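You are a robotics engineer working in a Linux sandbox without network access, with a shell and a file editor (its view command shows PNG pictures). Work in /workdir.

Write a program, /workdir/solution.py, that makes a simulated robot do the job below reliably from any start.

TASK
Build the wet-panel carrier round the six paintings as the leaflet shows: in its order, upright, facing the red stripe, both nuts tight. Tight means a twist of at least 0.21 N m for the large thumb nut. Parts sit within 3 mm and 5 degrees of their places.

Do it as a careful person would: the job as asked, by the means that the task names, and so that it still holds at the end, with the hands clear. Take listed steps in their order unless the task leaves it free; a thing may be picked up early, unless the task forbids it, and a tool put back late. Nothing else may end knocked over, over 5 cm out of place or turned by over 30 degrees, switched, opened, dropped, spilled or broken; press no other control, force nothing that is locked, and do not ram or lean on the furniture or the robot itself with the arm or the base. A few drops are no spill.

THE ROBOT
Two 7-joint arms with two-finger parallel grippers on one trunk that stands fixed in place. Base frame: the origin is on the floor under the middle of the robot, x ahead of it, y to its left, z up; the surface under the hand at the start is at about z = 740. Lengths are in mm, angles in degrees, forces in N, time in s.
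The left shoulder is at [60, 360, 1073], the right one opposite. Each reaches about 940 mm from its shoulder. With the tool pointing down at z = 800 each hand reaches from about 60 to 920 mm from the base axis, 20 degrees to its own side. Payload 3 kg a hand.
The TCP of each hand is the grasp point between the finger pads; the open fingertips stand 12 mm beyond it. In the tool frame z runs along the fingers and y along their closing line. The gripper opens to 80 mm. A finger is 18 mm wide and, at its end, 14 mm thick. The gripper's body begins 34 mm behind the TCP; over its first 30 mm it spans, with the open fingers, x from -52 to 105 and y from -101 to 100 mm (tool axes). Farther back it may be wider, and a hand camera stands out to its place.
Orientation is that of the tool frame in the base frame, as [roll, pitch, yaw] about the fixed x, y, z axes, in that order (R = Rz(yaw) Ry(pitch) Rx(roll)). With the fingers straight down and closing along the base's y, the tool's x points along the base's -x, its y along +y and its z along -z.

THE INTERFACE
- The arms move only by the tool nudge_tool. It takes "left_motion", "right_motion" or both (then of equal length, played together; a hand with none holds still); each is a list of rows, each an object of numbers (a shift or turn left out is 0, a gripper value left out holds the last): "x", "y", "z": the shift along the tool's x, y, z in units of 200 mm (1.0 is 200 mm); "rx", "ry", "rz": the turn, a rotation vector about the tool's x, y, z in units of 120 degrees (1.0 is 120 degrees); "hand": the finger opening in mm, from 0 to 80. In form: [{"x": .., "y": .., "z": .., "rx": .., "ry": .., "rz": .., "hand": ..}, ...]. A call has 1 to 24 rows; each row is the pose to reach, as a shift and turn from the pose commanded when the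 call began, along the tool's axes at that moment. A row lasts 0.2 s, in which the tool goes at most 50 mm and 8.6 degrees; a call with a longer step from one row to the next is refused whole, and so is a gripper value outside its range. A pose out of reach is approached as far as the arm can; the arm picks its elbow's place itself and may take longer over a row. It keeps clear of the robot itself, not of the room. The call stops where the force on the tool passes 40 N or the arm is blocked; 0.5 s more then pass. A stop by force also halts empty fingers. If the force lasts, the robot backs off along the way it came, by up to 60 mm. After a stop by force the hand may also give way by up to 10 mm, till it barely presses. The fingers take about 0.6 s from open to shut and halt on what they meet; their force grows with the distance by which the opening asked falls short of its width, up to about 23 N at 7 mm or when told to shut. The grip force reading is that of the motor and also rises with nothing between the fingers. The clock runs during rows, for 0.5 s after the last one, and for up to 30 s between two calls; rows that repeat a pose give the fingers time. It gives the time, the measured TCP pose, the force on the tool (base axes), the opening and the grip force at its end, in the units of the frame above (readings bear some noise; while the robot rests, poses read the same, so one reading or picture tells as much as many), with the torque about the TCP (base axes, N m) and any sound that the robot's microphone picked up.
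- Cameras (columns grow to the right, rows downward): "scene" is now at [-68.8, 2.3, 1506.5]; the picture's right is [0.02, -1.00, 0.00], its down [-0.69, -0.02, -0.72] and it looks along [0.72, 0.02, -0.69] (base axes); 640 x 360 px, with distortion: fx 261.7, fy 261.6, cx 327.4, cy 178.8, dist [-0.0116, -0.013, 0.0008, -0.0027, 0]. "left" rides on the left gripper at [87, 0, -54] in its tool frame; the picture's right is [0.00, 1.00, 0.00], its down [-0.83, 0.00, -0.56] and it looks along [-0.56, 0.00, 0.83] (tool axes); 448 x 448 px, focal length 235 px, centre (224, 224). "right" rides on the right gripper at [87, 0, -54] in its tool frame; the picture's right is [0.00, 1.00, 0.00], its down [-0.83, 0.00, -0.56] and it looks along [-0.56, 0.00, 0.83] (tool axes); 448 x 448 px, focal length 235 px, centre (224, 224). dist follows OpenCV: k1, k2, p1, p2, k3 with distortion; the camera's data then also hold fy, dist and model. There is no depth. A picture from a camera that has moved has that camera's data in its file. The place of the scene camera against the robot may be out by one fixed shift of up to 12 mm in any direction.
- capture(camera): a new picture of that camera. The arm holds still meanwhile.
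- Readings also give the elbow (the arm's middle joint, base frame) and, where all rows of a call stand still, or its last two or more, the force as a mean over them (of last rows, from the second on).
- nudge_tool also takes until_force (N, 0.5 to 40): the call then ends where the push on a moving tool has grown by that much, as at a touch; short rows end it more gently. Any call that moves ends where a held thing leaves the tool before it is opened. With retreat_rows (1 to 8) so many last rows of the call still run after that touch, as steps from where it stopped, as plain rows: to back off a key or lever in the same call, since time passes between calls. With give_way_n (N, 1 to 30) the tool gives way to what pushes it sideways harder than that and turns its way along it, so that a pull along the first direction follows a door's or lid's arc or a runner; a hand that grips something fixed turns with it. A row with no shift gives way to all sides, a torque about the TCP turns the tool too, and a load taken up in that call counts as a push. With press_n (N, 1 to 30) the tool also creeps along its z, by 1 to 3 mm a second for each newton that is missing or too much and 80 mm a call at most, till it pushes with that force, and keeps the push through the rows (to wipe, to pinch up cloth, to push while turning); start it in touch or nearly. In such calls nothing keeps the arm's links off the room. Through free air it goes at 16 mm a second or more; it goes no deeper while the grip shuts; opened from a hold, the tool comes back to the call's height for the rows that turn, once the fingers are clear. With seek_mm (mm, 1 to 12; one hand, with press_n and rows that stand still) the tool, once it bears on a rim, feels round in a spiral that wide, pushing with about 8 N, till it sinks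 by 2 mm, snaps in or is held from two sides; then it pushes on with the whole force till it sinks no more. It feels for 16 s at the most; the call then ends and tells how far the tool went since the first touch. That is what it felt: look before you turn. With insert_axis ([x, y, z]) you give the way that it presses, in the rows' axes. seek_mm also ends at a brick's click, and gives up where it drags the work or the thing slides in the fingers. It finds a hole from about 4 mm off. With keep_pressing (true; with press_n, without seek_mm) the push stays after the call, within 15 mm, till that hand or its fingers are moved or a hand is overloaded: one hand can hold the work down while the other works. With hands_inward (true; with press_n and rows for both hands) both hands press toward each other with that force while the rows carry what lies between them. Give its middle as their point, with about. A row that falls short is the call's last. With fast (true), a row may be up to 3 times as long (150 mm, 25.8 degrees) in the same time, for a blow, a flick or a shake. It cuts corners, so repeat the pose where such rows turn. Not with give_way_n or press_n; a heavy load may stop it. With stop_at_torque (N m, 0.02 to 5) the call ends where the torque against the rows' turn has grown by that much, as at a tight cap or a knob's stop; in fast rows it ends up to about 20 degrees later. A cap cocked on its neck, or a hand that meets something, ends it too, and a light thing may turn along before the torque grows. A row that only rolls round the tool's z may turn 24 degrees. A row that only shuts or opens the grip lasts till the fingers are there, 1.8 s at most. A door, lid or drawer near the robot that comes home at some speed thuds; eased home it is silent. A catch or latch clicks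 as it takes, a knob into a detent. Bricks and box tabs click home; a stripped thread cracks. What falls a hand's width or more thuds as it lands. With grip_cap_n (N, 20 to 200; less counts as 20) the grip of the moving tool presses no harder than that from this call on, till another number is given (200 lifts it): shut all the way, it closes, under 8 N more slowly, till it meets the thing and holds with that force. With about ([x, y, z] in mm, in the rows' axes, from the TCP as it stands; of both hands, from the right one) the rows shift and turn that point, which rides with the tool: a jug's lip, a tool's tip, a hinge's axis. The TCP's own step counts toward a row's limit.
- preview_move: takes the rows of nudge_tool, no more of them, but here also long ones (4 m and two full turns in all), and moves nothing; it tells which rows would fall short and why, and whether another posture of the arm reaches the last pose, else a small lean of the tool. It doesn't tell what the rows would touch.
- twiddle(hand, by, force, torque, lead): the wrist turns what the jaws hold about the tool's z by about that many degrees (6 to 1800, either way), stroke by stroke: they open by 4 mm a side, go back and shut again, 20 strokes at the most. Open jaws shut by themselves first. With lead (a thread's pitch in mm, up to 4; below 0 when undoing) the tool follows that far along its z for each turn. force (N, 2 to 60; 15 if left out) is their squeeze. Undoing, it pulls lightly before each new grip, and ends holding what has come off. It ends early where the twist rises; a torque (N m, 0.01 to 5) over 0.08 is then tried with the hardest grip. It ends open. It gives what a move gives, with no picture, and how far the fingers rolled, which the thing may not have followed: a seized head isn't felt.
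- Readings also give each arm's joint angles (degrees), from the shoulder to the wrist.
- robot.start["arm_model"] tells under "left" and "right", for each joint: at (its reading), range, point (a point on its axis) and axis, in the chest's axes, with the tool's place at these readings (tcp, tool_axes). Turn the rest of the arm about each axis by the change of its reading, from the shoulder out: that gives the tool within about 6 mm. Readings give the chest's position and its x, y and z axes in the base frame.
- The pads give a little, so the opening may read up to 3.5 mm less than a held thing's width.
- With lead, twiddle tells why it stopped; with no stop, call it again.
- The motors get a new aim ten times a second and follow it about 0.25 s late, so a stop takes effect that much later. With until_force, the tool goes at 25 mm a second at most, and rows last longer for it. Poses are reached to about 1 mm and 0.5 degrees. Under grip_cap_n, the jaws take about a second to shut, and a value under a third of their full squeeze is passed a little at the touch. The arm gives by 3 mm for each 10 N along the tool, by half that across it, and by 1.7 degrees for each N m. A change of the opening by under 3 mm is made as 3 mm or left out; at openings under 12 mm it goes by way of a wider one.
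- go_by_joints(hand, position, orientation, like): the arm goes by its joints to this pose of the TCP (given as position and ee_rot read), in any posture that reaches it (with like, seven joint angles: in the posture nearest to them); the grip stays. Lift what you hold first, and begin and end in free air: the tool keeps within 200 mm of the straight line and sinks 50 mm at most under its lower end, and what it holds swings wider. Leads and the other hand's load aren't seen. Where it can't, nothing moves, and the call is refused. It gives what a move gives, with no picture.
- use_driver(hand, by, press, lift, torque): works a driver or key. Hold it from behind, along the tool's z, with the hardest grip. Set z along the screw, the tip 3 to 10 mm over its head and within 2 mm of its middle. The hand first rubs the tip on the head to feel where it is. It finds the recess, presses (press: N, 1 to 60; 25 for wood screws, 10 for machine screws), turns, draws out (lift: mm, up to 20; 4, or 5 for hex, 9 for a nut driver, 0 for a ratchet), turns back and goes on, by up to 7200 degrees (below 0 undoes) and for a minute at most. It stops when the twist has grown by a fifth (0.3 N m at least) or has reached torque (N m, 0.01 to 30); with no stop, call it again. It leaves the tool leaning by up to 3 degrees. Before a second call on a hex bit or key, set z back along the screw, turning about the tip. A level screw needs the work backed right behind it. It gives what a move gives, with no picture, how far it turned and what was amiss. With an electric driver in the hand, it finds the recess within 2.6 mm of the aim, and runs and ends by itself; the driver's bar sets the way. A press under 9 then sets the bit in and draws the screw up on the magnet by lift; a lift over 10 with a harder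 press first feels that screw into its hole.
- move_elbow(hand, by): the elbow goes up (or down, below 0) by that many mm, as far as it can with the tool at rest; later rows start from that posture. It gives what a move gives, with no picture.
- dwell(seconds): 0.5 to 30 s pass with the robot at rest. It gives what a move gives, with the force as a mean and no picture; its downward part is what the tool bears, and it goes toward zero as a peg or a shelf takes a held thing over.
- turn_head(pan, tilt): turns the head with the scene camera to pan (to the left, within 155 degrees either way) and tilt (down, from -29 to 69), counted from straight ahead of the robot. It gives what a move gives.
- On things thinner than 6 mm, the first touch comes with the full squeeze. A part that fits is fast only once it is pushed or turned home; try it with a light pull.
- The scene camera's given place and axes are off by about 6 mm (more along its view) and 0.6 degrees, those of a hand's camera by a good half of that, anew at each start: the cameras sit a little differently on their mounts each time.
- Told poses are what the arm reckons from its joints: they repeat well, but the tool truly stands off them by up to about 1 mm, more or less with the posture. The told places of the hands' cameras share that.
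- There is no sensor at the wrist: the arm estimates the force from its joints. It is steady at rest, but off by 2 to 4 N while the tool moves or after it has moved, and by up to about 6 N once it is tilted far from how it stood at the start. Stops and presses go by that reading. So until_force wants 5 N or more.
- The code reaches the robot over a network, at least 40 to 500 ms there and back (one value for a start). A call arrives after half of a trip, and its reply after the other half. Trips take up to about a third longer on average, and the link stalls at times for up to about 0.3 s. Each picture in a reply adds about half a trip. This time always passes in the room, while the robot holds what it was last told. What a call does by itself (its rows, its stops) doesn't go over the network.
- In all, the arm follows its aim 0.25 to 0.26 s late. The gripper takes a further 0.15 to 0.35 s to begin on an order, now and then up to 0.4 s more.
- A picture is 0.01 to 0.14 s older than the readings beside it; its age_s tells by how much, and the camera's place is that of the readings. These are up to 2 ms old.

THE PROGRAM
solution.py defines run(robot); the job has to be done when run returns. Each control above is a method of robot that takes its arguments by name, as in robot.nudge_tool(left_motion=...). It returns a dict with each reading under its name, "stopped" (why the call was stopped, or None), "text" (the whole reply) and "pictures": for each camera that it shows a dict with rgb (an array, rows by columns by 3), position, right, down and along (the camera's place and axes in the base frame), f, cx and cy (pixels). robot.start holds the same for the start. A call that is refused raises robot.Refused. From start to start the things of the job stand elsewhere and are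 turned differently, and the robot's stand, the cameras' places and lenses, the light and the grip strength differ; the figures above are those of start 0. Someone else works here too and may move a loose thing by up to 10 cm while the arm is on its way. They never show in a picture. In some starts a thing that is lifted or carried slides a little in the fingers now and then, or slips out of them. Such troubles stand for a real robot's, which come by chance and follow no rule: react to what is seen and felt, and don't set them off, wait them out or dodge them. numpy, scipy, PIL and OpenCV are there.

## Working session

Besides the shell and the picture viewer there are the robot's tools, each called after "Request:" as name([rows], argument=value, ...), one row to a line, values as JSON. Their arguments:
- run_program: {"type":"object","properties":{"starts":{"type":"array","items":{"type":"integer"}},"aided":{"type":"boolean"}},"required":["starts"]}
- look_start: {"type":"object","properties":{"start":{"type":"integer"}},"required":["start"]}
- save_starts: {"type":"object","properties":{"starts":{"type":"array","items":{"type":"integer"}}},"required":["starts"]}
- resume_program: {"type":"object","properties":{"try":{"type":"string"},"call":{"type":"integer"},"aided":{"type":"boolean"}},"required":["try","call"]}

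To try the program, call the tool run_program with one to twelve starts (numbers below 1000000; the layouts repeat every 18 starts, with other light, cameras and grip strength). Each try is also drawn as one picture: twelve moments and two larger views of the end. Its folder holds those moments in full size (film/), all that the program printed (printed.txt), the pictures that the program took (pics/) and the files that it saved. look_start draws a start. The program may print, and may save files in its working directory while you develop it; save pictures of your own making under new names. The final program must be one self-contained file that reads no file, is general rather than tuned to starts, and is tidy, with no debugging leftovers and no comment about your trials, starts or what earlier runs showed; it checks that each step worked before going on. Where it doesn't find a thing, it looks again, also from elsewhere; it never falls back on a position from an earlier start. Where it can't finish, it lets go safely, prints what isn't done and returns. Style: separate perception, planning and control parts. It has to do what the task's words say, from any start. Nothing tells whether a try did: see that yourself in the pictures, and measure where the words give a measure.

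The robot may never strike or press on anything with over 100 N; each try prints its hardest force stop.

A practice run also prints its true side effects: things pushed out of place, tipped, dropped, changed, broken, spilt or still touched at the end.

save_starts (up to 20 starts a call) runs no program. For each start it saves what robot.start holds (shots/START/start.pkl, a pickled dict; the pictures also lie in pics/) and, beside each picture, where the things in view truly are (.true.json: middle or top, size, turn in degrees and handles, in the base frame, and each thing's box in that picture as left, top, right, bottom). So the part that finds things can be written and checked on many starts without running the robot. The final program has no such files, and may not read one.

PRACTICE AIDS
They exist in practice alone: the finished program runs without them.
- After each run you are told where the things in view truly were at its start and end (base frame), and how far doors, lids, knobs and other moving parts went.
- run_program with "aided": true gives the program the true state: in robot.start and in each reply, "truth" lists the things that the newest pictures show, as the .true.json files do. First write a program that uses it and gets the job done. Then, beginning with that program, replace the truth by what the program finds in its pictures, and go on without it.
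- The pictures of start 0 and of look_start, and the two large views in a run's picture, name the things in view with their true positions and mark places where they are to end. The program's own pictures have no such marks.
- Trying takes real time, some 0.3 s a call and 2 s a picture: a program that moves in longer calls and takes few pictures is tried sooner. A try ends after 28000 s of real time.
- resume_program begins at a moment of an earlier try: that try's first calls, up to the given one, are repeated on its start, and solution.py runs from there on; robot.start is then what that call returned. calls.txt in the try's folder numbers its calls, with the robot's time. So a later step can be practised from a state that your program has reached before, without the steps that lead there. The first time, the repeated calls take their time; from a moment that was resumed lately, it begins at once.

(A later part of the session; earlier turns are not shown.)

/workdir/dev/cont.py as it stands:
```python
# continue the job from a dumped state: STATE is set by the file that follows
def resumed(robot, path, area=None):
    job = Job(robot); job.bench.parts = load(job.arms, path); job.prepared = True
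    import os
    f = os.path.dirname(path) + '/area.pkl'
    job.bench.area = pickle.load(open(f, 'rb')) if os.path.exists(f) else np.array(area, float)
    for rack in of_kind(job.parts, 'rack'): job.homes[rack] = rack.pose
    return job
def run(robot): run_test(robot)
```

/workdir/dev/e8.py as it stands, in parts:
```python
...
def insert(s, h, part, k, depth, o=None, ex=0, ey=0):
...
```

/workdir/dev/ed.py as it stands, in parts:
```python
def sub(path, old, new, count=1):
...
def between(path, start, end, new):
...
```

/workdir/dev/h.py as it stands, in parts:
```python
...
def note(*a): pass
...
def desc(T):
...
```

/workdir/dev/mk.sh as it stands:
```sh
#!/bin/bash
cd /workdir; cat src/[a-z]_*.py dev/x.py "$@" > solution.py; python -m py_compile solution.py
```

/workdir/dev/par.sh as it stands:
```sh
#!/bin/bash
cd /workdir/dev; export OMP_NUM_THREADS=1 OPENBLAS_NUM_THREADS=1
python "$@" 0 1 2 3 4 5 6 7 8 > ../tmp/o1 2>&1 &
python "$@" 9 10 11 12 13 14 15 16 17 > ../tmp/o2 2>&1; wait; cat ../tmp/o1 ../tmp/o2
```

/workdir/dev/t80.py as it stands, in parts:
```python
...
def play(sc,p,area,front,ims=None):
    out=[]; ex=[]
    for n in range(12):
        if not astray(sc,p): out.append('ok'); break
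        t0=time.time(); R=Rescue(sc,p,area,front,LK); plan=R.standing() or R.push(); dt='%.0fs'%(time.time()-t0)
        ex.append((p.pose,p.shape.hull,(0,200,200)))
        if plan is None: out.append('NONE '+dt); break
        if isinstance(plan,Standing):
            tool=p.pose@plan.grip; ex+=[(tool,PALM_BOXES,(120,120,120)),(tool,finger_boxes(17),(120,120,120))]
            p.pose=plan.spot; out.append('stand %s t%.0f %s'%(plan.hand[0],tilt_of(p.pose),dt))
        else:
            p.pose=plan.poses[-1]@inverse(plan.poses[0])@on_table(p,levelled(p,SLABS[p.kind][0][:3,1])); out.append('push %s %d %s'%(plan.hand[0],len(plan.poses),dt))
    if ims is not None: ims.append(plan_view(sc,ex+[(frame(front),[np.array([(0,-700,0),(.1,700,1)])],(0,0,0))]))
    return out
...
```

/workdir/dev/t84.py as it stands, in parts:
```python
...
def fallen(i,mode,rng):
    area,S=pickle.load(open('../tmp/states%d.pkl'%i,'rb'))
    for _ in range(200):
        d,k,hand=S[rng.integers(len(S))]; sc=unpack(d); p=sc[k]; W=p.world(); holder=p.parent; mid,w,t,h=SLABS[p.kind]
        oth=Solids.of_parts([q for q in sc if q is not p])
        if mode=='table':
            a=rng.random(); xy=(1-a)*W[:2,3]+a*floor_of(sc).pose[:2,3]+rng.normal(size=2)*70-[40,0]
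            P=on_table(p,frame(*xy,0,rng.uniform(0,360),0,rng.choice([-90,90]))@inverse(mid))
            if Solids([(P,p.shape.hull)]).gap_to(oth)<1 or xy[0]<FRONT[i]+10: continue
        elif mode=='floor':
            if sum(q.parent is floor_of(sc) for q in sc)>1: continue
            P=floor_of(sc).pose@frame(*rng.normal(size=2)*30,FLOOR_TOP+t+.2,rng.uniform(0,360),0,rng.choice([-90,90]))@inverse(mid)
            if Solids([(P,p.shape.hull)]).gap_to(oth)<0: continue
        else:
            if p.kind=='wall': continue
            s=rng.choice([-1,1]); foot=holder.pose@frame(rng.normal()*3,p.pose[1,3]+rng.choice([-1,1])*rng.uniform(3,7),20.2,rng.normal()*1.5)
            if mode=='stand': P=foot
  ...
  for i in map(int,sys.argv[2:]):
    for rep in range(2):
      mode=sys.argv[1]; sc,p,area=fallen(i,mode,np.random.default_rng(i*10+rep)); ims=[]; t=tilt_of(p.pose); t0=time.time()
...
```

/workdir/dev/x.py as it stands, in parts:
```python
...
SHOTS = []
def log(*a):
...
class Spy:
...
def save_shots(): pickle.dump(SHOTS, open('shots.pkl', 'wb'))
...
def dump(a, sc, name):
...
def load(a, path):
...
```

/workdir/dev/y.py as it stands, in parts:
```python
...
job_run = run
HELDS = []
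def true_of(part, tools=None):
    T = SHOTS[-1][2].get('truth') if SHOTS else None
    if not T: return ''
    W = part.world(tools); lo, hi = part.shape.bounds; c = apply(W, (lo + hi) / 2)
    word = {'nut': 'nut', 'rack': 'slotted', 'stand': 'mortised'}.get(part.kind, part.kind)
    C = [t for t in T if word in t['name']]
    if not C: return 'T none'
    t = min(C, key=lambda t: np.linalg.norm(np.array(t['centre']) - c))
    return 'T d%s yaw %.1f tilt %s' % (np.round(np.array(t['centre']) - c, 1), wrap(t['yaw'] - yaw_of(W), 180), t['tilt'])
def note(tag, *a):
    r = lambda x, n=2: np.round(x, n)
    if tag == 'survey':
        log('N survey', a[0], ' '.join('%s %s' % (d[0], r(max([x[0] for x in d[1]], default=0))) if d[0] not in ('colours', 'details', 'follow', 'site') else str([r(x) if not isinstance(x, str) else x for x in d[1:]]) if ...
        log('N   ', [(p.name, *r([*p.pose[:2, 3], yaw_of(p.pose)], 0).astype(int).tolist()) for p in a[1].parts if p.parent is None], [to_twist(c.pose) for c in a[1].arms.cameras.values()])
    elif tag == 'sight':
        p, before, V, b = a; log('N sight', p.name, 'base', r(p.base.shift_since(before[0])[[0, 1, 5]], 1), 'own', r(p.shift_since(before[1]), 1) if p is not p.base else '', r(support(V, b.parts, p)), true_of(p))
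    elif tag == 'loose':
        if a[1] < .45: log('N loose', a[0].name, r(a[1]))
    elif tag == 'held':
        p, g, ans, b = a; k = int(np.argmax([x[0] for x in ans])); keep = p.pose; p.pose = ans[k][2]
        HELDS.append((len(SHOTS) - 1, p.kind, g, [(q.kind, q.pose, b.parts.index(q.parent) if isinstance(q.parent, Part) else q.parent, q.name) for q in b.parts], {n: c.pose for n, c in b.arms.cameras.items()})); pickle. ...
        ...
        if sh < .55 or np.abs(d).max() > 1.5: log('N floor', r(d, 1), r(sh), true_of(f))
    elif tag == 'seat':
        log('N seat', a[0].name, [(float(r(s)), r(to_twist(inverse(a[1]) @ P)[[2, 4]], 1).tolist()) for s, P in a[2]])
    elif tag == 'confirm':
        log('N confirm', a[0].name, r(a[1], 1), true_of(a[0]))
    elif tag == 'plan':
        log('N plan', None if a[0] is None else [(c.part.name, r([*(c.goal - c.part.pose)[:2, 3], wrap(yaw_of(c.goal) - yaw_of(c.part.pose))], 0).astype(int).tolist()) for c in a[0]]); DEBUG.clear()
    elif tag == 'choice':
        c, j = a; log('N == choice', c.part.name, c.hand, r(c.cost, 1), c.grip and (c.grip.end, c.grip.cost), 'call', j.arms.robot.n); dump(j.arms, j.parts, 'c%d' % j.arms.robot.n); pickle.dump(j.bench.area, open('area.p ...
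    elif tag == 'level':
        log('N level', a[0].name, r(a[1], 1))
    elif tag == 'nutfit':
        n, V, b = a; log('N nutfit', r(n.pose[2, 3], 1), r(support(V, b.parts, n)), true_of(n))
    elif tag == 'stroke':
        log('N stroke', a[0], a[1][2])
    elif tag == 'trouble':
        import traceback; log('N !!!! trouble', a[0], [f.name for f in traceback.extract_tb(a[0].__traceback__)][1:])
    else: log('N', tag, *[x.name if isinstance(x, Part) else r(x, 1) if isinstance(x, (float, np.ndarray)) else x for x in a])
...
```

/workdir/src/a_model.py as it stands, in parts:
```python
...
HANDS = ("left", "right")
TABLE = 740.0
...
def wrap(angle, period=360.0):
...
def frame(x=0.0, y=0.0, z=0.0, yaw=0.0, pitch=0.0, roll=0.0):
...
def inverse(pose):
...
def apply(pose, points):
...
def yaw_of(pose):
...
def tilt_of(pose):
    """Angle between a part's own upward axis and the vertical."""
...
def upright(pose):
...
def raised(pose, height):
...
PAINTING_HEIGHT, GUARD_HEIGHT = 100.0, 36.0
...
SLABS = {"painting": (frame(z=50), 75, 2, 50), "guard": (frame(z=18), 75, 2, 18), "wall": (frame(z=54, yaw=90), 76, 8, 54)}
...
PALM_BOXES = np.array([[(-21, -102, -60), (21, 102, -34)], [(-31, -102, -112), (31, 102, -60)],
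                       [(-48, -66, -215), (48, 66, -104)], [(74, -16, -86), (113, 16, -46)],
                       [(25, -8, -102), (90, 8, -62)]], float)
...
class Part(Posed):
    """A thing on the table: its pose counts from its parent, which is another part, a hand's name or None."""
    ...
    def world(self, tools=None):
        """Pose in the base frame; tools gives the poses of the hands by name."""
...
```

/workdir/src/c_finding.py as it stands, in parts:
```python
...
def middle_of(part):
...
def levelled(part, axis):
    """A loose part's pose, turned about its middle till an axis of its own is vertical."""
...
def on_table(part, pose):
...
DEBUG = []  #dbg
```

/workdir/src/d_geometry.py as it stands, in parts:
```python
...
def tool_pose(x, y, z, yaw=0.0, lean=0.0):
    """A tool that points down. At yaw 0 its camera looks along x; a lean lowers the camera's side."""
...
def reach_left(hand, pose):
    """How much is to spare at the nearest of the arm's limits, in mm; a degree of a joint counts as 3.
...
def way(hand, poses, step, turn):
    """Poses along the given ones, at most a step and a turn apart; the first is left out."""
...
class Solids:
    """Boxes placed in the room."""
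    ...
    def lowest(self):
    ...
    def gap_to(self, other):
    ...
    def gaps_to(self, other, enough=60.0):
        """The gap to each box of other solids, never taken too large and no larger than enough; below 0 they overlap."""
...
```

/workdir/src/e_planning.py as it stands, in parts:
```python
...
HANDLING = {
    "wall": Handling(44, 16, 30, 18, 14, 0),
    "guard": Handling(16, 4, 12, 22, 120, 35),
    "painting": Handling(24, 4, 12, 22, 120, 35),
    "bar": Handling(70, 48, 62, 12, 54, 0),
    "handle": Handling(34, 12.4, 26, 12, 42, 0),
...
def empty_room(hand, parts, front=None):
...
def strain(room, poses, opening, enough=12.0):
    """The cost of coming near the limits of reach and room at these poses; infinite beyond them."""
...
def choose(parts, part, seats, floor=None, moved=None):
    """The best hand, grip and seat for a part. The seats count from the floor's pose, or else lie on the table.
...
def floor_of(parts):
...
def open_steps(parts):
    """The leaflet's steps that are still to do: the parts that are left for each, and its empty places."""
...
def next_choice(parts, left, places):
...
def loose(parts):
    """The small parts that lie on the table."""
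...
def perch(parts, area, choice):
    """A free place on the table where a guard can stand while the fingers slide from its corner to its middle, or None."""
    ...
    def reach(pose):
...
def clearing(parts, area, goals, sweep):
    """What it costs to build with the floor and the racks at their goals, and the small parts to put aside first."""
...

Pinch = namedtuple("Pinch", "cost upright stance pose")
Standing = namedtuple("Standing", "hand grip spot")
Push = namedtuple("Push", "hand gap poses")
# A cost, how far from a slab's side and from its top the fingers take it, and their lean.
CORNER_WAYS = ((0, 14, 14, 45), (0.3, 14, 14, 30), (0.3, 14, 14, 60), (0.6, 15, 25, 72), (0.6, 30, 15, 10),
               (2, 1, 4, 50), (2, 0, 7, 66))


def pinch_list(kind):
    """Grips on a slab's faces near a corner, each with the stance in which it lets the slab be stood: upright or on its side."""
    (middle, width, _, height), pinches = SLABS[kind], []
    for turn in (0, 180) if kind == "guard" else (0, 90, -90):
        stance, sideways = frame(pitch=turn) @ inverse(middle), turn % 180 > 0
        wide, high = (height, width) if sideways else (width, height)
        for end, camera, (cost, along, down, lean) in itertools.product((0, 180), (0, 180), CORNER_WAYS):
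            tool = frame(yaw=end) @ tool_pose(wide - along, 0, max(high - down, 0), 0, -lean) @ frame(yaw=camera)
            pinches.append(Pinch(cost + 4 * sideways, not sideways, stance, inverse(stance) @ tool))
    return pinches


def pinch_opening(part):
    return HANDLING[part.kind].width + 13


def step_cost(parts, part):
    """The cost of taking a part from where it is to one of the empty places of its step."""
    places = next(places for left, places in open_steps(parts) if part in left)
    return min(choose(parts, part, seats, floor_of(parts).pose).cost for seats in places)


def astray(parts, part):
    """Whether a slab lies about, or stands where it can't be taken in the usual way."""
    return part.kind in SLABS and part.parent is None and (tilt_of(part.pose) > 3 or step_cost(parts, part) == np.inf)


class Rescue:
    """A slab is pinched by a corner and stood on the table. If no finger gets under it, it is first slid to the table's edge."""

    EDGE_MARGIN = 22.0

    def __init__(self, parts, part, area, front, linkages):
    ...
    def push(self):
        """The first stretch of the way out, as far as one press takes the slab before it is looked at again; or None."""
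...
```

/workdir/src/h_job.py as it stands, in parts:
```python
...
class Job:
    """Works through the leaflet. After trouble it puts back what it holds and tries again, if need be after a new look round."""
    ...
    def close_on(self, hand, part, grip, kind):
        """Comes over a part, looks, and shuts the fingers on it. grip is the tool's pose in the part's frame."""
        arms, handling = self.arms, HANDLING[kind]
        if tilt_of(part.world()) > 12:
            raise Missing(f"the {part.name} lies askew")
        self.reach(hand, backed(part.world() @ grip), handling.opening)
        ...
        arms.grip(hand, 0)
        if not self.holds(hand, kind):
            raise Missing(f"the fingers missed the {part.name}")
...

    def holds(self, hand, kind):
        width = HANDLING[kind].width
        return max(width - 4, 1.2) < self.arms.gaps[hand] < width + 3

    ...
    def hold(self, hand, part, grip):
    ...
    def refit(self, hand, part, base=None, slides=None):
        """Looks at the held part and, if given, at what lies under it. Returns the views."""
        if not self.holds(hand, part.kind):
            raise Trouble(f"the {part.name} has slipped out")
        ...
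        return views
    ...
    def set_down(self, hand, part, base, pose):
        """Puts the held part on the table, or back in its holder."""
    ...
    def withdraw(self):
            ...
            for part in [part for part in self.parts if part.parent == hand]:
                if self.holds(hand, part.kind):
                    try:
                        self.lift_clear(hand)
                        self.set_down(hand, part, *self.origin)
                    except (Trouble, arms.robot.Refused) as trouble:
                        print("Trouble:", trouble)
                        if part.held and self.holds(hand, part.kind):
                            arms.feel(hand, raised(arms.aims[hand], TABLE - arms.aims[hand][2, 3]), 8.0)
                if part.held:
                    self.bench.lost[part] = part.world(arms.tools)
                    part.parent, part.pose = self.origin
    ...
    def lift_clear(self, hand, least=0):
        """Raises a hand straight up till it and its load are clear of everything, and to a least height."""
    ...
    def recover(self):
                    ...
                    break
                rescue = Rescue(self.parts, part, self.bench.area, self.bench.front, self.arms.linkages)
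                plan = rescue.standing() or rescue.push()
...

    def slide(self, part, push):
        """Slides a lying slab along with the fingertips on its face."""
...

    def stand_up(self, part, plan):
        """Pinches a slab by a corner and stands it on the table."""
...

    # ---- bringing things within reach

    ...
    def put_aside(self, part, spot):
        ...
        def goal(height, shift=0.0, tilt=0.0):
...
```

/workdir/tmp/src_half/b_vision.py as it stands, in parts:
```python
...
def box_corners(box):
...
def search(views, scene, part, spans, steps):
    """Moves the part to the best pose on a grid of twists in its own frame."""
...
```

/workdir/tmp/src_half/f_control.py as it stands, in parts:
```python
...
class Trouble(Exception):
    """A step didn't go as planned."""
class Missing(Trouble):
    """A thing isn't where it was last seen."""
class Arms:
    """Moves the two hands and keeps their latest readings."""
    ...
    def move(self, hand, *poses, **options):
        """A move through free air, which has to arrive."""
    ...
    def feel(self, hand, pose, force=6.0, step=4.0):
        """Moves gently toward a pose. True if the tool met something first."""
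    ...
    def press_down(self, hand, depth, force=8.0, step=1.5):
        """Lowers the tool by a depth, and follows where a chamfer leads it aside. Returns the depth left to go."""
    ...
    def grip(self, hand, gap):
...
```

```bash
cd /workdir; for f in $(grep -l "stopped on its way" runs/04[3-9]*/log.txt runs/05[0-24]*/log.txt); do python3 - "$f" <<'EOF'
import sys,re
L=open(sys.argv[1]).read().split('\n')
for i,l in enumerate(L):
    if 'trouble' in l and 'stopped on its way' in l:
        calls=[x for x in L[:i] if re.match(r'  #\d+ (nudge|go_by)',x)]
        pos=lambda x:[round(float(v)) for v in re.search(r'\[(-?[\d.]+), (-?[\d.]+), (-?[\d.]+)\]',x[x.index('} ') if '} ' in x else 0:]).groups()]
        ch=[x for x in L[:i] if x.startswith('N == choice') or x.startswith('N sight')][-1].split()[2:4]
        print(sys.argv[1][5:17],ch[0],[ (c.split()[1][0],pos(c)) for c in calls[-3:]], calls[-1].split(' t ')[-1][:50])
EOF
done
```

```text
045_start114 handle [('n', [513, 256, 996]), ('g', [626, 56, 997]), ('n', [626, 56, 958])] 659.0 stopped in row 1 (left hand): the held thing
045_start115 green [('n', [840, -206, 841]), ('n', [840, -206, 863]), ('n', [826, -209, 966])] 566.8 stopped in row 3 (right hand): the held thin
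045_start116 orange [('n', [767, -153, 841]), ('n', [767, -153, 863]), ('n', [767, -153, 873])] 677.0 stopped in row 1 (right hand): the held thin
046_start110 guard [('n', [571, -236, 762]), ('n', [571, -235, 777]), ('n', [571, -236, 963])] 328.6 stopped in row 5 (right hand): the held thin
046_start114 guard [('n', [464, -273, 778]), ('n', [464, -273, 800]), ('n', [463, -273, 920])] 307.5 stopped in row 3 (right hand): the held thin
046_start117 choice [('n', [330, 620, 1100]), ('g', [535, -166, 892]), ('n', [535, -166, 828])] 658.1 stopped in row 2 (right hand): the force on 
048_start110 green [('n', [798, -128, 825]), ('n', [797, -128, 847]), ('n', [797, -129, 972])] 581.5 stopped in row 4 (right hand): the held thin
048_start111 handle [('n', [472, 315, 786]), ('n', [472, 315, 798]), ('n', [472, 315, 957])] 148.3 stopped in row 4 (left hand): the held thing
048_start111 bar [('n', [432, -56, 754]), ('n', [432, -56, 766]), ('n', [431, -56, 898])] 780.7 stopped in row 4 (right hand): the held thin
048_start111 nut [('n', [629, -510, 766]), ('n', [628, -510, 1006]), ('g', [645, -277, 1002])] 995.8 stopped (right hand): the held thing left th
048_start114 bar [('n', [451, 94, 754]), ('n', [452, 93, 766]), ('n', [451, 94, 899])] 693.1 stopped in row 4 (left hand): the held thing
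048_start114 handle [('n', [513, 263, 786]), ('n', [512, 263, 798]), ('n', [512, 262, 931])] 817.3 stopped in row 4 (left hand): the held thing
048_start116 guard [('n', [575, -173, 762]), ('n', [575, -173, 777]), ('n', [574, -172, 976])] 278.3 stopped in row 5 (right hand): the held thin
048_start116 orange [('n', [768, -154, 825]), ('n', [768, -154, 847]), ('n', [768, -154, 950])] 643.8 stopped in row 3 (right hand): the held thin
048_start121 green [('n', [670, -199, 825]), ('n', [671, -200, 848]), ('n', [671, -199, 1020])] 598.4 stopped in row 5 (right hand): the held thin
054_start142 blue [('n', [481, 295, 825]), ('n', [481, 295, 847]), ('n', [481, 295, 950])] 408.1 stopped in row 3 (left hand): the held thing
054_start149 wall [('n', [658, 486, 862]), ('n', [658, 486, 1062]), ('g', [765, 74, 1064])] 181.7 stopped (left hand): the held thing left the
```

```bash
cd /workdir/dev; python - <<'EOF'
from ed import *
between('e_planning.py', 'Pinch = namedtuple(', None, '''Pinch = namedtuple("Pinch", "cost upright stance pose")
Carry = namedtuple("Carry", "hand grip width spot")
Push = namedtuple("Push", "hand gap poses")
# A cost, how far from a slab's side and from its top the fingers take it, and their lean.
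CORNER_WAYS = ((0, 14, 14, 45), (0.3, 14, 14, 30), (0.3, 14, 14, 60), (0.6, 15, 25, 72), (0.6, 30, 15, 10),
               (2, 1, 4, 50), (2, 0, 7, 66))
# How much wider than a slab the fingers come, and how far from the table's edge a slab's middle has to stay.
PINCH_PLAY, EDGE_MARGIN = 13.0, 22.0


def pinch_list(kind):
    """Grips on a slab's faces near a corner, each with the stance in which it lets the slab be stood: upright or on its side."""
    (middle, width, _, height), pinches = SLABS[kind], []
    for turn in (0, 180) if kind == "guard" else (0, 90, -90):
        stance, sideways = frame(pitch=turn) @ inverse(middle), turn % 180 > 0
        wide, high = (height, width) if sideways else (width, height)
        for end, camera, (cost, along, down, lean) in itertools.product((0, 180), (0, 180), CORNER_WAYS):
            tool = frame(yaw=end) @ tool_pose(wide - along, 0, max(high - down, 0), 0, -lean) @ frame(yaw=camera)
            if Solids([(tool, PALM_BOXES)]).lowest() > 5 - high:
                pinches.append(Pinch(cost + 4 * sideways, not sideways, stance, inverse(stance) @ tool))
    return pinches


def empty_places(parts, part):
    return next(places for left, places in open_steps(parts) if part in left)


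def step_cost(parts, part):
    """The cost of taking a part from where it is to one of the empty places of its step."""
    return min(choose(parts, part, seats, floor_of(parts).pose).cost for seats in empty_places(parts, part))


def astray(parts, part):
    """Whether a slab lies about, or stands where it can't be taken in the usual way."""
    return part.kind in SLABS and part.parent is None and (tilt_of(part.pose) > 3 or step_cost(parts, part) == np.inf)


class Rescue:
    """Plans the next move toward setting a slab upright.

    It is pinched by a corner and stood on the table. If no finger gets under it, it first has to overhang the
    table's edge: a guard is carried there by its edges, and the wider slabs are slid there.
    """

    def __init__(self, parts, part, area, front, linkages):
        self.parts, self.part, self.area, self.front, self.linkages = parts, part, area, front, linkages
        self.rooms = [empty_room(hand, [thing for thing in parts if thing is not part], front) for hand in HANDS]
        self.pinches, self.width = pinch_list(part.kind), HANDLING[part.kind].width
        self.slab = part.pose @ SLABS[part.kind][0]
        self.footing = frame(*self.slab[:2, 3], TABLE, yaw_of(self.slab))
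        self.flat = inverse(self.footing) @ on_table(part, levelled(part, SLABS[part.kind][0][:3, 1]))
        self.gap = 8.0 if part.kind == "guard" else 40.0

    def plan(self):
        """A carry, a push, or a chore that clears the way for one; None if nothing helps."""
        plan = self.standing()
        if plan is None and self.front and abs(self.slab[2, 1]) > 0.5:
            plan = self.carrying() or self.pushing() or self.chore()
        return plan

    def fitting(self, pose, wanted):
        """The pinches that fit the slab at a pose with the wanted room, each with its cost and the room of its hand."""
        for room, pinch in itertools.product(self.rooms, self.pinches):
            tools = [pose @ pinch.pose @ frame(z=-back) for back in (0, 25, 50)]
            if all(room.spare(tool, self.width + PINCH_PLAY) > wanted for tool in tools):
                leeway = min(self.linkages[room.hand].leeway(room.hand, tool) for tool in tools[::2] + [raised(tools[0], 120)])
                if leeway > wanted:
                    spare = room.spare(tools[0], self.width + PINCH_PLAY)
                    yield pinch.cost + max(15 - leeway, 0) / 5 + max(12 - spare, 0) / 4, room, pinch

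    def next_cost(self, pose):
        """The cost of going on from a pose of the slab."""
        if abs(pose[2, 2]) < 0.9:
            return 0.0 if any(pinch.upright for _, _, pinch in self.fitting(pose, 8.0)) else np.inf
        twin = Part(self.part.kind, on_table(self.part, upright(pose)), name=self.part.name)
        return step_cost([twin if part is self.part else part for part in self.parts], twin) / 2

    def carry(self, room, grip, width, stance, xs):
        """A carry with a grip to the best free place near by, in a stance and at one of the xs; None if there is none."""
        (low, high), best = self.area, (np.inf, None)
        grid = itertools.product(xs, np.arange(low[1] + 75, high[1] - 75, 30))
        for way_cost, x, y in sorted((np.hypot(x - self.slab[0, 3], y - self.slab[1, 3]) / 250, x, y) for x, y in grid):
            for yaw in range(0, 360, 20) if way_cost < best[0] else ():
                pose = on_table(self.part, frame(x, y, 0, yaw) @ stance)
                gap, tool = Solids([(pose, self.part.shape.hull)]).gap_to(room.things), raised(pose @ grip, 3)
                cost = way_cost + max(50 - gap, 0) / 20 if gap > 15 else np.inf
                if cost < best[0]:
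                    cost += strain(room, [tool, tool @ frame(z=-50), raised(tool, 80)], width + PINCH_PLAY, 15.0)
                if cost < best[0]:
                    best = min(best, (cost + self.next_cost(pose), Carry(room.hand, grip, width, pose)), key=lambda answer: answer[0])
        return best[1]

    def standing(self):
        xs = np.arange(self.area[0][0] + 60, self.area[1][0] - 60, 20)
        best = sorted(self.fitting(self.part.pose, 2.0), key=lambda answer: answer[0])[:4]
        return next(filter(None, (self.carry(room, pinch.pose, self.width, pinch.stance, xs) for _, room, pinch in best)), None)

    def edge_grips(self, pose):
        """The rooms and grips of the hands that can take a lying guard at a pose by its two long edges."""
        slab = pose @ SLABS["guard"][0]
        if self.part.kind == "guard" and abs(slab[2, 2]) < 0.12 and abs(slab[2, 0]) < 0.2:
            for along, turn, room in itertools.product((0, 25, -25, 45, -45), (0, 180), self.rooms):
                tool = tool_pose(*apply(slab, (along, 0, 0)) + 10.3 * Z, yaw_of(slab) + turn)
                if strain(room, [raised(tool, 4), raised(tool, 50)], GUARD_HEIGHT + PINCH_PLAY) < 4:
                    yield room, inverse(pose) @ tool

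    def carrying(self):
        stance = frame(z=-2) @ self.flat
        best = itertools.islice(self.edge_grips(self.part.pose), 4)
        return next(filter(None, (self.carry(room, grip, GUARD_HEIGHT, stance, [self.front + EDGE_MARGIN]) for room, grip in best)), None)

    def presses(self):
        """The hands' rooms, and tool poses over the slab's footing at which the fingertips press on it; the best first."""
        _, width, half, height = SLABS[self.part.kind]
        places = ((0, 0), (0.4, 0), (-0.4, 0), (0, 0.5), (0, -0.5), (0.7, 0), (-0.7, 0))
        points = apply(inverse(self.footing) @ self.slab, [(x * width, half * np.sign(self.slab[2, 1]), z * height) for x, z in places])
        return [(room, tool_pose(*point + (1 + abs(lean) / 6) * Z, turn, lean) @ frame(z=-12))
                for lean in (0, -20, 20) for point in points for turn in range(0, 360, 45) for room in self.rooms]

    def can_press(self, room, tool):
        return tool[0, 3] > self.front + 10 and reach_left(room.hand, tool) > 8 and room.spare(tool, self.gap) > 4

    def swept(self, footing):
        """The box that has to be free for the slab to lie on a footing."""
        corners = apply(self.flat, box_corners(np.array(self.part.shape.bounds)))
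        return footing, np.array([[corners.min(0), corners.max(0) + 30 * Z]])

    def way_out(self):
        """The footings over which the slab can be slid to where it can be taken, drawing away from what it lies on; or None."""
        presses, last_x = self.presses(), min(self.front + EDGE_MARGIN, self.footing[0, 3])
        heap, seen, order = [(0.0, 0, 0.0, [self.footing], -np.inf)], set(), itertools.count(1)
        while heap and len(seen) < 5000:
            _, _, cost, footings, before = heapq.heappop(heap)
            footing, (x, y) = footings[-1], footings[-1][:2, 3]
            cell = round(x / 12), round(y / 12), round(yaw_of(footing) / 12)
            if cell in seen or len(footings) > 1 and not (x < self.area[1][0] and self.area[0][1] < y < self.area[1][1]):
                continue
            gaps = Solids([self.swept(footing)]).gaps_to(self.rooms[0].things)
            if (gaps < np.minimum(before - 0.3, 3)).any():
                continue
            seen.add(cell)
            index = next((index for index, (room, tool) in enumerate(presses) if self.can_press(room, footing @ tool)), None)
            if index is None:
                continue
            presses.insert(0, presses.pop(index))
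            if len(footings) > 1 and (gaps.min() > 25 and any(self.edge_grips(footing @ self.flat))
                                      or x <= last_x and any(self.fitting(footing @ self.flat, 8.0))):
                return footings
            steps = [frame(x=15), frame(x=-15), frame(y=15), frame(y=-15), frame(yaw=12), frame(yaw=-12)]
            for price, after in zip((1, 1, 1, 1, 1.6, 1.6, 1), [footing @ step for step in steps] + [frame(x=-15) @ footing]):
                after[0, 3] = max(after[0, 3], last_x)
                total = cost + price * (1 + np.clip(25 - gaps.min(), 0, 25) / 40)
                heapq.heappush(heap, (total + (after[0, 3] - last_x) / 8, next(order), total, footings + [after], gaps))
        return None

    def pushing(self):
        """The first stretch of the way out, as far as one press takes the slab before it is looked at again."""
        footings = itertools.takewhile(lambda footing: abs(wrap(yaw_of(footing) - yaw_of(self.footing))) < 50, self.way_out() or [])
        footings, answers = list(footings)[:14], [(-np.inf, None)]
        for index, (room, tool) in enumerate(self.presses()):
            poses = list(itertools.takewhile(lambda pose: self.can_press(room, pose), (footing @ tool for footing in footings)))
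            if len(poses) > 1:
                answers.append((len(poses) - index / 40, Push(room.hand, self.gap, poses)))
        return max(answers, key=lambda answer: answer[0])[1]

    def chore(self):
        """A small part to put aside because it blocks the way out."""
        part, fixed = self.part, [thing for thing in self.parts if thing not in loose(self.parts)]
        footings = Rescue(fixed, part, self.area, self.front, self.linkages).way_out()
        if footings is None:
            return None
        seated = Part(part.kind, empty_places(self.parts, part)[0][0], floor_of(self.parts), part.name)
        parts = [thing for thing in self.parts if thing is not part] + [seated, Part(part.kind, part.pose, name="obstacle")]
        return next(iter(clearing(parts, self.area, [], [self.swept(footing) for footing in footings])[1]), None)
''')
sub('e_planning.py', '''        stance = frame(z=-2) @ self.flat
        best = itertools.islice(self.edge_grips(self.part.pose), 4)
        return next(filter(None, (self.carry(room, grip, GUARD_HEIGHT, stance, [self.front + EDGE_MARGIN]) for room, grip in best)), None)
''', '''        xs, best = [self.front + EDGE_MARGIN], itertools.islice(self.edge_grips(self.part.pose), 4)
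        return next(filter(None, (self.carry(room, grip, GUARD_HEIGHT, self.flat, xs) for room, grip in best)), None)
''')
between('h_job.py', '                rescue = Rescue(', '    def slide(self', '''                plan = Rescue(self.parts, part, self.bench.area, self.bench.front, self.arms.linkages).plan()
                note("rescue", part, plan, self)  #dbg
                if isinstance(plan, Carry):
                    self.carry(part, plan)
                elif isinstance(plan, Push):
                    self.slide(part, plan)
                elif isinstance(plan, Chore):
                    self.put_aside(*plan)
                else:
                    raise Trouble(f"the {part.name} lies where it can't be had")
            else:
                raise Trouble(f"the {part.name} can't be set upright")

''')
between('h_job.py', '    def stand_up(self', '    # ---- bringing things within reach', '''    def carry(self, part, plan):
        """Takes a slab that lies about and sets it down on the table."""
        arms, hand, tool = self.arms, plan.hand, part.pose @ plan.grip
        self.reach(hand, tool @ frame(z=-50), plan.width + PINCH_PLAY)
        if arms.feel(hand, tool, 9.0, 3.0) and np.linalg.norm(arms.tools[hand][:3, 3] - tool[:3, 3]) > 3:
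            raise Missing(f"the fingers met something at the {part.name}")
        arms.grip(hand, 0)
        if not self.holds(hand, plan.width):
            raise Missing(f"the fingers missed the {part.name}")
        self.origin = None, plan.spot
        self.hold(hand, part, plan.grip)
        self.lift_clear(hand)
        self.reach(hand, raised(plan.spot, 70) @ plan.grip)
        if not self.holds(hand, plan.width):
            raise Trouble(f"the {part.name} has slipped out")
        arms.press_down(hand, 73, 6.0, 3.0)
        arms.grip(hand, plan.width + PINCH_PLAY)
        part.parent, part.pose = self.origin
        arms.move(hand, arms.aims[hand] @ frame(z=-50), step=10.0)

''')
sub('h_job.py', '''    def holds(self, hand, kind):
        width = HANDLING[kind].width
        return''', '''    def holds(self, hand, width):
        return''')
sub('h_job.py', '''        if not self.holds(hand, kind):''', '''        if not self.holds(hand, handling.width):''')
sub('h_job.py', '''        if not self.holds(hand, part.kind):''', '''        if not self.holds(hand, HANDLING[part.kind].width):''')
sub('h_job.py', '''                if self.holds(hand, part.kind):
                    try:
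                        self.lift_clear(hand)
                        self.set_down(hand, part, *self.origin)
                    except (Trouble, arms.robot.Refused) as trouble:
                        print("Trouble:", trouble)
                        if part.held and self.holds(hand, part.kind):
                            arms.feel(hand, raised(arms.aims[hand], TABLE - arms.aims[hand][2, 3]), 8.0)
                if part.held:
''', '''                if self.holds(hand, HANDLING[part.kind].width) and tilt_of(self.origin[1]) < 3:
                    try:
                        self.lift_clear(hand)
                        self.set_down(hand, part, *self.origin)
                    except (Trouble, arms.robot.Refused) as trouble:
                        print("Trouble:", trouble)
                if part.held:
                    if arms.gaps[hand] > 1.2:
                        arms.feel(hand, raised(arms.aims[hand], TABLE - arms.aims[hand][2, 3]), 8.0)
''')
s=open('t80.py').read()
s=s.replace("plan=R.standing() or R.push()","plan=R.plan()").replace("isinstance(plan,Standing)","isinstance(plan,Carry)").replace("out.append('stand %s","out.append(('stand' if plan.width<30 else 'carry')+' %s")
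s=s.replace("        else:\n            p.pose=plan.poses","        elif isinstance(plan,Chore):\n            ex.append((plan.part.pose,plan.part.shape.hull,(255,200,200))); plan.part.pose=plan.goal; out.append('aside '+dt)\n        else:\n            p.pose=plan.poses")
open('t80.py','w').write(s)
s=open('t84.py').read()
s=s.replace("""        if mode=='table':
            a=rng.random(); xy=(1-a)*W[:2,3]+a*floor_of(sc).pose[:2,3]+rng.normal(size=2)*70-[40,0]
            P=on_table(p,frame(*xy,0,rng.uniform(0,360),0,rng.choice([-90,90]))@inverse(mid))
""","""        if mode in SLABS:
            if p.kind!=mode: continue
            if p.kind=='guard':
                left,places=next(open_steps(sc)); W=perch(sc,area,next_choice(sc,left,places))
            P=on_table(p,W@mid@frame(rng.normal()*25,rng.choice([-1,1])*(h+abs(rng.normal())*35),0,rng.normal()*20,0,rng.choice([-90,90]))@inverse(mid)); xy=apply(P,(0,0,h))
""").replace("range(200)","range(3000)").replace("for rep in range(2):","for rep in range(1):")
open('t84.py','w').write(s)
EOF
(for m in guard wall; do timeout 280 ./par.sh t84.py $m | paste - - - ; done) 2>&1
```

```text
OK  0 0 guard t90 ca st ok 1s	BAD 1 0 guard t90 ca st st st st st st st st st st st 14s	BAD 2 0 guard t90 pu ca st st st st st st st st st st 9s
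BAD 3 0 guard t90 ca st st st st st st st st st st st 10s	BAD 4 0 guard t90 ca st st st st st st st st st st st 5s	OK  5 0 guard t90 ca st ok 1s
OK  6 0 guard t90 ca st ok 1s	OK  7 0 guard t90 ca st ok 1s	BAD 8 0 guard t90 ca st st st st st st st st st st st 12s
BAD 9 0 guard t90 ca st st st st st st st st st st st 8s	OK  10 0 guard t90 ca st ok 1s	OK  11 0 guard t90 ca st ok 1s
BAD 12 0 guard t90 pu ca st st st st st st st st st st 8s	BAD 13 0 guard t90 ca st st st st st st st st st st st 8s	BAD 14 0 guard t90 ca st st st st st st st st st st st 8s
BAD 15 0 guard t90 ca st st st st st st st st st st st 8s	BAD 16 0 guard t90 ca st st st st st st st st st st st 8s	BAD 17 0 guard t90 ca st st st st st st st st st st st 11s
OK  0 0 wall t90 pu pu st ok 2s	OK  1 0 wall t90 pu pu st ok 3s	OK  2 0 wall t90 pu pu st ok 4s
OK  3 0 wall t90 pu st st ok 2s	OK  4 0 wall t90 pu pu st ok 3s	OK  5 0 wall t90 pu pu st ok 3s
OK  6 0 wall t90 pu st ok 2s	OK  7 0 wall t90 pu st ok 4s	OK  8 0 wall t90 pu st ok 3s
OK  9 0 wall t90 pu st ok 3s	OK  10 0 wall t90 pu pu st ok 2s	OK  11 0 wall t90 pu pu st st ok 4s
OK  12 0 wall t90 pu pu st ok 2s	OK  13 0 wall t90 pu st ok 2s	OK  14 0 wall t90 pu pu st st ok 5s
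OK  15 0 wall t90 pu pu st st ok 5s	OK  16 0 wall t90 pu pu st ok 2s	OK  17 0 wall t90 pu pu st ok 3s
```

```bash
cd /workdir/dev; sed -i "s/p.pose=plan.spot; out/p.pose=on_table(p,upright(plan.spot)) if plan.spot[2,2]<-.9 else plan.spot; out/" t80.py; (for m in guard painting stand; do timeout 180 ./par.sh t84.py $m | paste - - - ; done) 2>&1
```

```text
OK  0 0 guard t90 ca st ok 1s	OK  1 0 guard t90 ca st ok 6s	OK  2 0 guard t90 pu ca st ok 1s
OK  3 0 guard t90 ca st ok 4s	OK  4 0 guard t90 ca st ok 1s	OK  5 0 guard t90 ca st ok 1s
OK  6 0 guard t90 ca st ok 1s	OK  7 0 guard t90 ca st ok 1s	OK  8 0 guard t90 ca st ok 1s
OK  9 0 guard t90 ca st ok 3s	OK  10 0 guard t90 ca st ok 1s	OK  11 0 guard t90 ca st ok 1s
OK  12 0 guard t90 pu ca st ok 3s	OK  13 0 guard t90 ca st ok 2s	OK  14 0 guard t90 ca st ok 1s
OK  15 0 guard t90 ca st ok 1s	OK  16 0 guard t90 ca st ok 1s	OK  17 0 guard t90 ca st ok 1s
OK  0 0 painting t90 pu pu pu pu st st ok 6s	BAD 1 0 painting t90 NO 0s	OK  2 0 painting t90 pu st ok 12s
BAD 3 0 painting t90 NO 0s	BAD 4 0 painting t90 NO 14s	BAD 5 0 painting t90 NO 1s
OK  6 0 painting t90 as pu pu pu st st ok 32s	OK  7 0 painting t90 pu pu pu st st ok 4s	OK  8 0 painting t90 pu pu pu pu st st ok 6s
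OK  9 0 painting t90 pu pu pu pu st st ok 6s	OK  10 0 painting t90 pu pu pu st st ok 4s	BAD 11 0 painting t90 NO 0s
OK  12 0 painting t90 pu pu pu pu st st ok 5s	OK  13 0 painting t90 pu pu pu pu st ok 6s	OK  14 0 painting t90 pu pu st ok 10s
BAD 15 0 painting t90 NO 0s	BAD 16 0 painting t90 NO 3s	BAD 17 0 painting t90 NO 1s
OK  0 0 painting t0 ok 0s	OK  1 0 painting t0 ok 0s	OK  2 0 painting t0 ok 0s
OK  3 0 guard t0 ok 0s	OK  4 0 painting t0 ok 0s	OK  5 0 painting t0 ok 0s
OK  6 0 guard t0 ok 0s	OK  7 0 painting t0 ok 0s	OK  8 0 painting t0 ok 0s
OK  9 0 painting t0 ok 0s	OK  10 0 painting t0 ok 0s	OK  11 0 painting t0 ok 0s
BAD 12 0 guard t0 NO 0s	OK  13 0 painting t0 ok 0s	OK  14 0 painting t0 ok 0s
OK  15 0 painting t0 ok 0s	OK  16 0 painting t0 ok 0s	OK  17 0 painting t0 ok 0s
```

```bash
cd /workdir/dev; (for m in lean floor; do timeout 280 ./par.sh t84.py $m | paste - - - ; done) 2>&1
```

```text
OK  0 0 painting t90 pu pu st st ok 9s	OK  1 0 painting t37 pu pu pu pu st ok 3s	OK  2 0 painting t90 pu pu st ok 9s
OK  3 0 guard t137 pu ca st ok 2s	OK  4 0 painting t90 pu pu st ok 3s	OK  5 0 painting t37 pu pu pu pu st ok 3s
OK  6 0 guard t90 pu ca st ok 2s	OK  7 0 painting t104 pu pu pu pu st st ok 12s	OK  8 0 painting t90 pu pu st ok 3s
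OK  9 0 painting t104 pu pu pu as pu pu pu st st ok 122s	OK  10 0 painting t31 pu pu pu pu pu pu st ok 11s	OK  11 0 painting t90 pu pu st ok 3s
OK  12 0 guard t90 pu ca st ok 3s	OK  13 0 painting t103 pu pu pu st st ok 4s	OK  14 0 painting t90 pu pu pu pu pu st ok 7s
OK  15 0 painting t36 pu pu pu st st ok 5s	OK  16 0 painting t31 pu pu st st ok 10s	BAD 17 0 painting t29 NO 0s
```

```bash
cd /workdir/dev; python - <<'EOF'
s=open('y.py').read()
s=s.replace("if d[0] not in ('colours', 'details', 'follow', 'site')","if d[0] not in ('colours', 'details', 'follow', 'site', 'fallen', 'twins')")
s=s.replace("    elif tag == 'level':","""    elif tag == 'fallen':
        p, found, V, b = a; G = [d[1] for d in DEBUG if d[0] == 'fallen'][-1:] or [[]]; tw = [r(d[1]) for d in DEBUG if d[0] == 'twins'][-1:]; DEBUG[:] = [d for d in DEBUG if d[0] not in ('fallen', 'twins')]
        log('N fallen', p.name, found, 'views', len(V), p.parent and p.parent.kind, r(middle_of(p), 0), 'tilt %.0f' % tilt_of(p.world()), [(round(g.gain), float(r(g.share))) for g in G[0][:2]], tw, true_of(p, n=len(V)))
    elif tag == 'rescue':
        p, plan, j = a; dump(j.arms, j.parts, 'c%d' % j.arms.robot.n); pickle.dump(j.bench.front, open('front.pkl', 'wb'))
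        log('N == rescue', 'call', j.arms.robot.n, type(plan).__name__, plan and (plan.part.name if isinstance(plan, Chore) else (plan.hand, desc(plan.spot)) if isinstance(plan, Carry) else (plan.hand, len(plan.poses), r(apply(plan.poses[-1] @ inverse(plan.poses[0]), middle_of(p)), 0), r(yaw_of(plan.poses[-1] @ inverse(plan.poses[0])), 0))))
    elif tag == 'level':""")
s=s.replace("""def true_of(part, tools=None):
    T = SHOTS[-1][2].get('truth') if SHOTS else None""","""def true_of(part, tools=None, n=1):
    T = [t for s in SHOTS[-n:] for t in s[2].get('truth') or []]""")
s=s.replace("pickle.dump(j.bench.area, open('area.pkl', 'wb'))","pickle.dump(j.bench.area, open('area.pkl', 'wb')); pickle.dump(j.bench.front, open('front.pkl', 'wb'))")
open('y.py','w').write(s)
s=open('cont.py').read()
s=s.replace("    for rack in","    f = os.path.dirname(path) + '/front.pkl'\n    job.bench.front = pickle.load(open(f, 'rb')) if os.path.exists(f) else job.bench.area[0][0] - 17\n    for rack in")
open('cont.py','w').write(s)
EOF
cat > e61.py <<'EOF'
# practice only: one slab is let fall during the rise, and the job goes on till that slab is seated
class Enough(Exception): pass
_travel, _confirm, PLAN = Arms.travel, Job.confirm, {}
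def travel(self, room, goal, gap=None):
    held = [p for p in room.load if p.held]
    if held and 'part' not in PLAN and held[0].kind == PLAN['kind'] and self.aims[room.hand][2, 3] < 900 and goal[2, 3] > 850:
        p, h, rng = held[0], room.hand, PLAN['rng']; PLAN['part'] = p
        slab = p.world(self.tools) @ SLABS[p.kind][0]
        self.move(h, raised(self.aims[h], rng.uniform(130, 170)))
        self.move(h, frame(*slab[:3, 1] * rng.choice([-1, 1]) * rng.uniform(3, 7)) @ self.aims[h] @ frame(roll=rng.choice([-1, 1]) * PLAN['tilt']))
        self.grip(h, self.gaps[h] + 8); self.grip(h, 0); log('N dropped', p.name)
        raise Trouble('let fall')
    return _travel(self, room, goal, gap)
def confirm(self, hand, part, seat):
    _confirm(self, hand, part, seat)
    if part is PLAN.get('part'): raise Enough
Arms.travel, Job.confirm = travel, confirm
def run(robot):
    rng = np.random.default_rng(int(abs(robot.start['left_position'][0] * 10)))
    kind = KINDS[rng.integers(len(KINDS))]
    PLAN.update(rng=rng, kind=kind, tilt=6)
    try: job_run(Spy(robot))
    except Enough: print('seated', PLAN['part'].name)
    finally: save_shots()
EOF
echo "KINDS = ['wall', 'guard', 'painting']" > k1.py; ./mk.sh dev/y.py dev/e61.py dev/k1.py; cat r.sh n.sh
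```

```text
#!/bin/bash
# short report of run $1: per start, key notes
for f in /workdir/runs/$(printf %03d $1)_start*; do echo "--- $(basename $f): $(tail -n 1 $f/printed.txt)"; grep '^N' $f/log.txt | sed -e 's/^N //' -e 's/  */ /g' -e 's/np.float64//g' -e 's/\[ /[/g' -e 's/ \]/]/g' | grep -E "${2:-trouble|plan}" | cut -c1-${3:-220}; done
#!/bin/bash
# notes of run $1 (start $2), optional grep pattern $3
f=$(ls -d /workdir/runs/$(printf %03d $1)_start$2* | tail -1)
grep '^N' $f/log.txt | sed -e 's/^N //' -e 's/  */ /g' -e 's/np.float64//g' -e 's/\[ /[/g' -e 's/ \]/]/g' | grep -E "${3:-.}"
```

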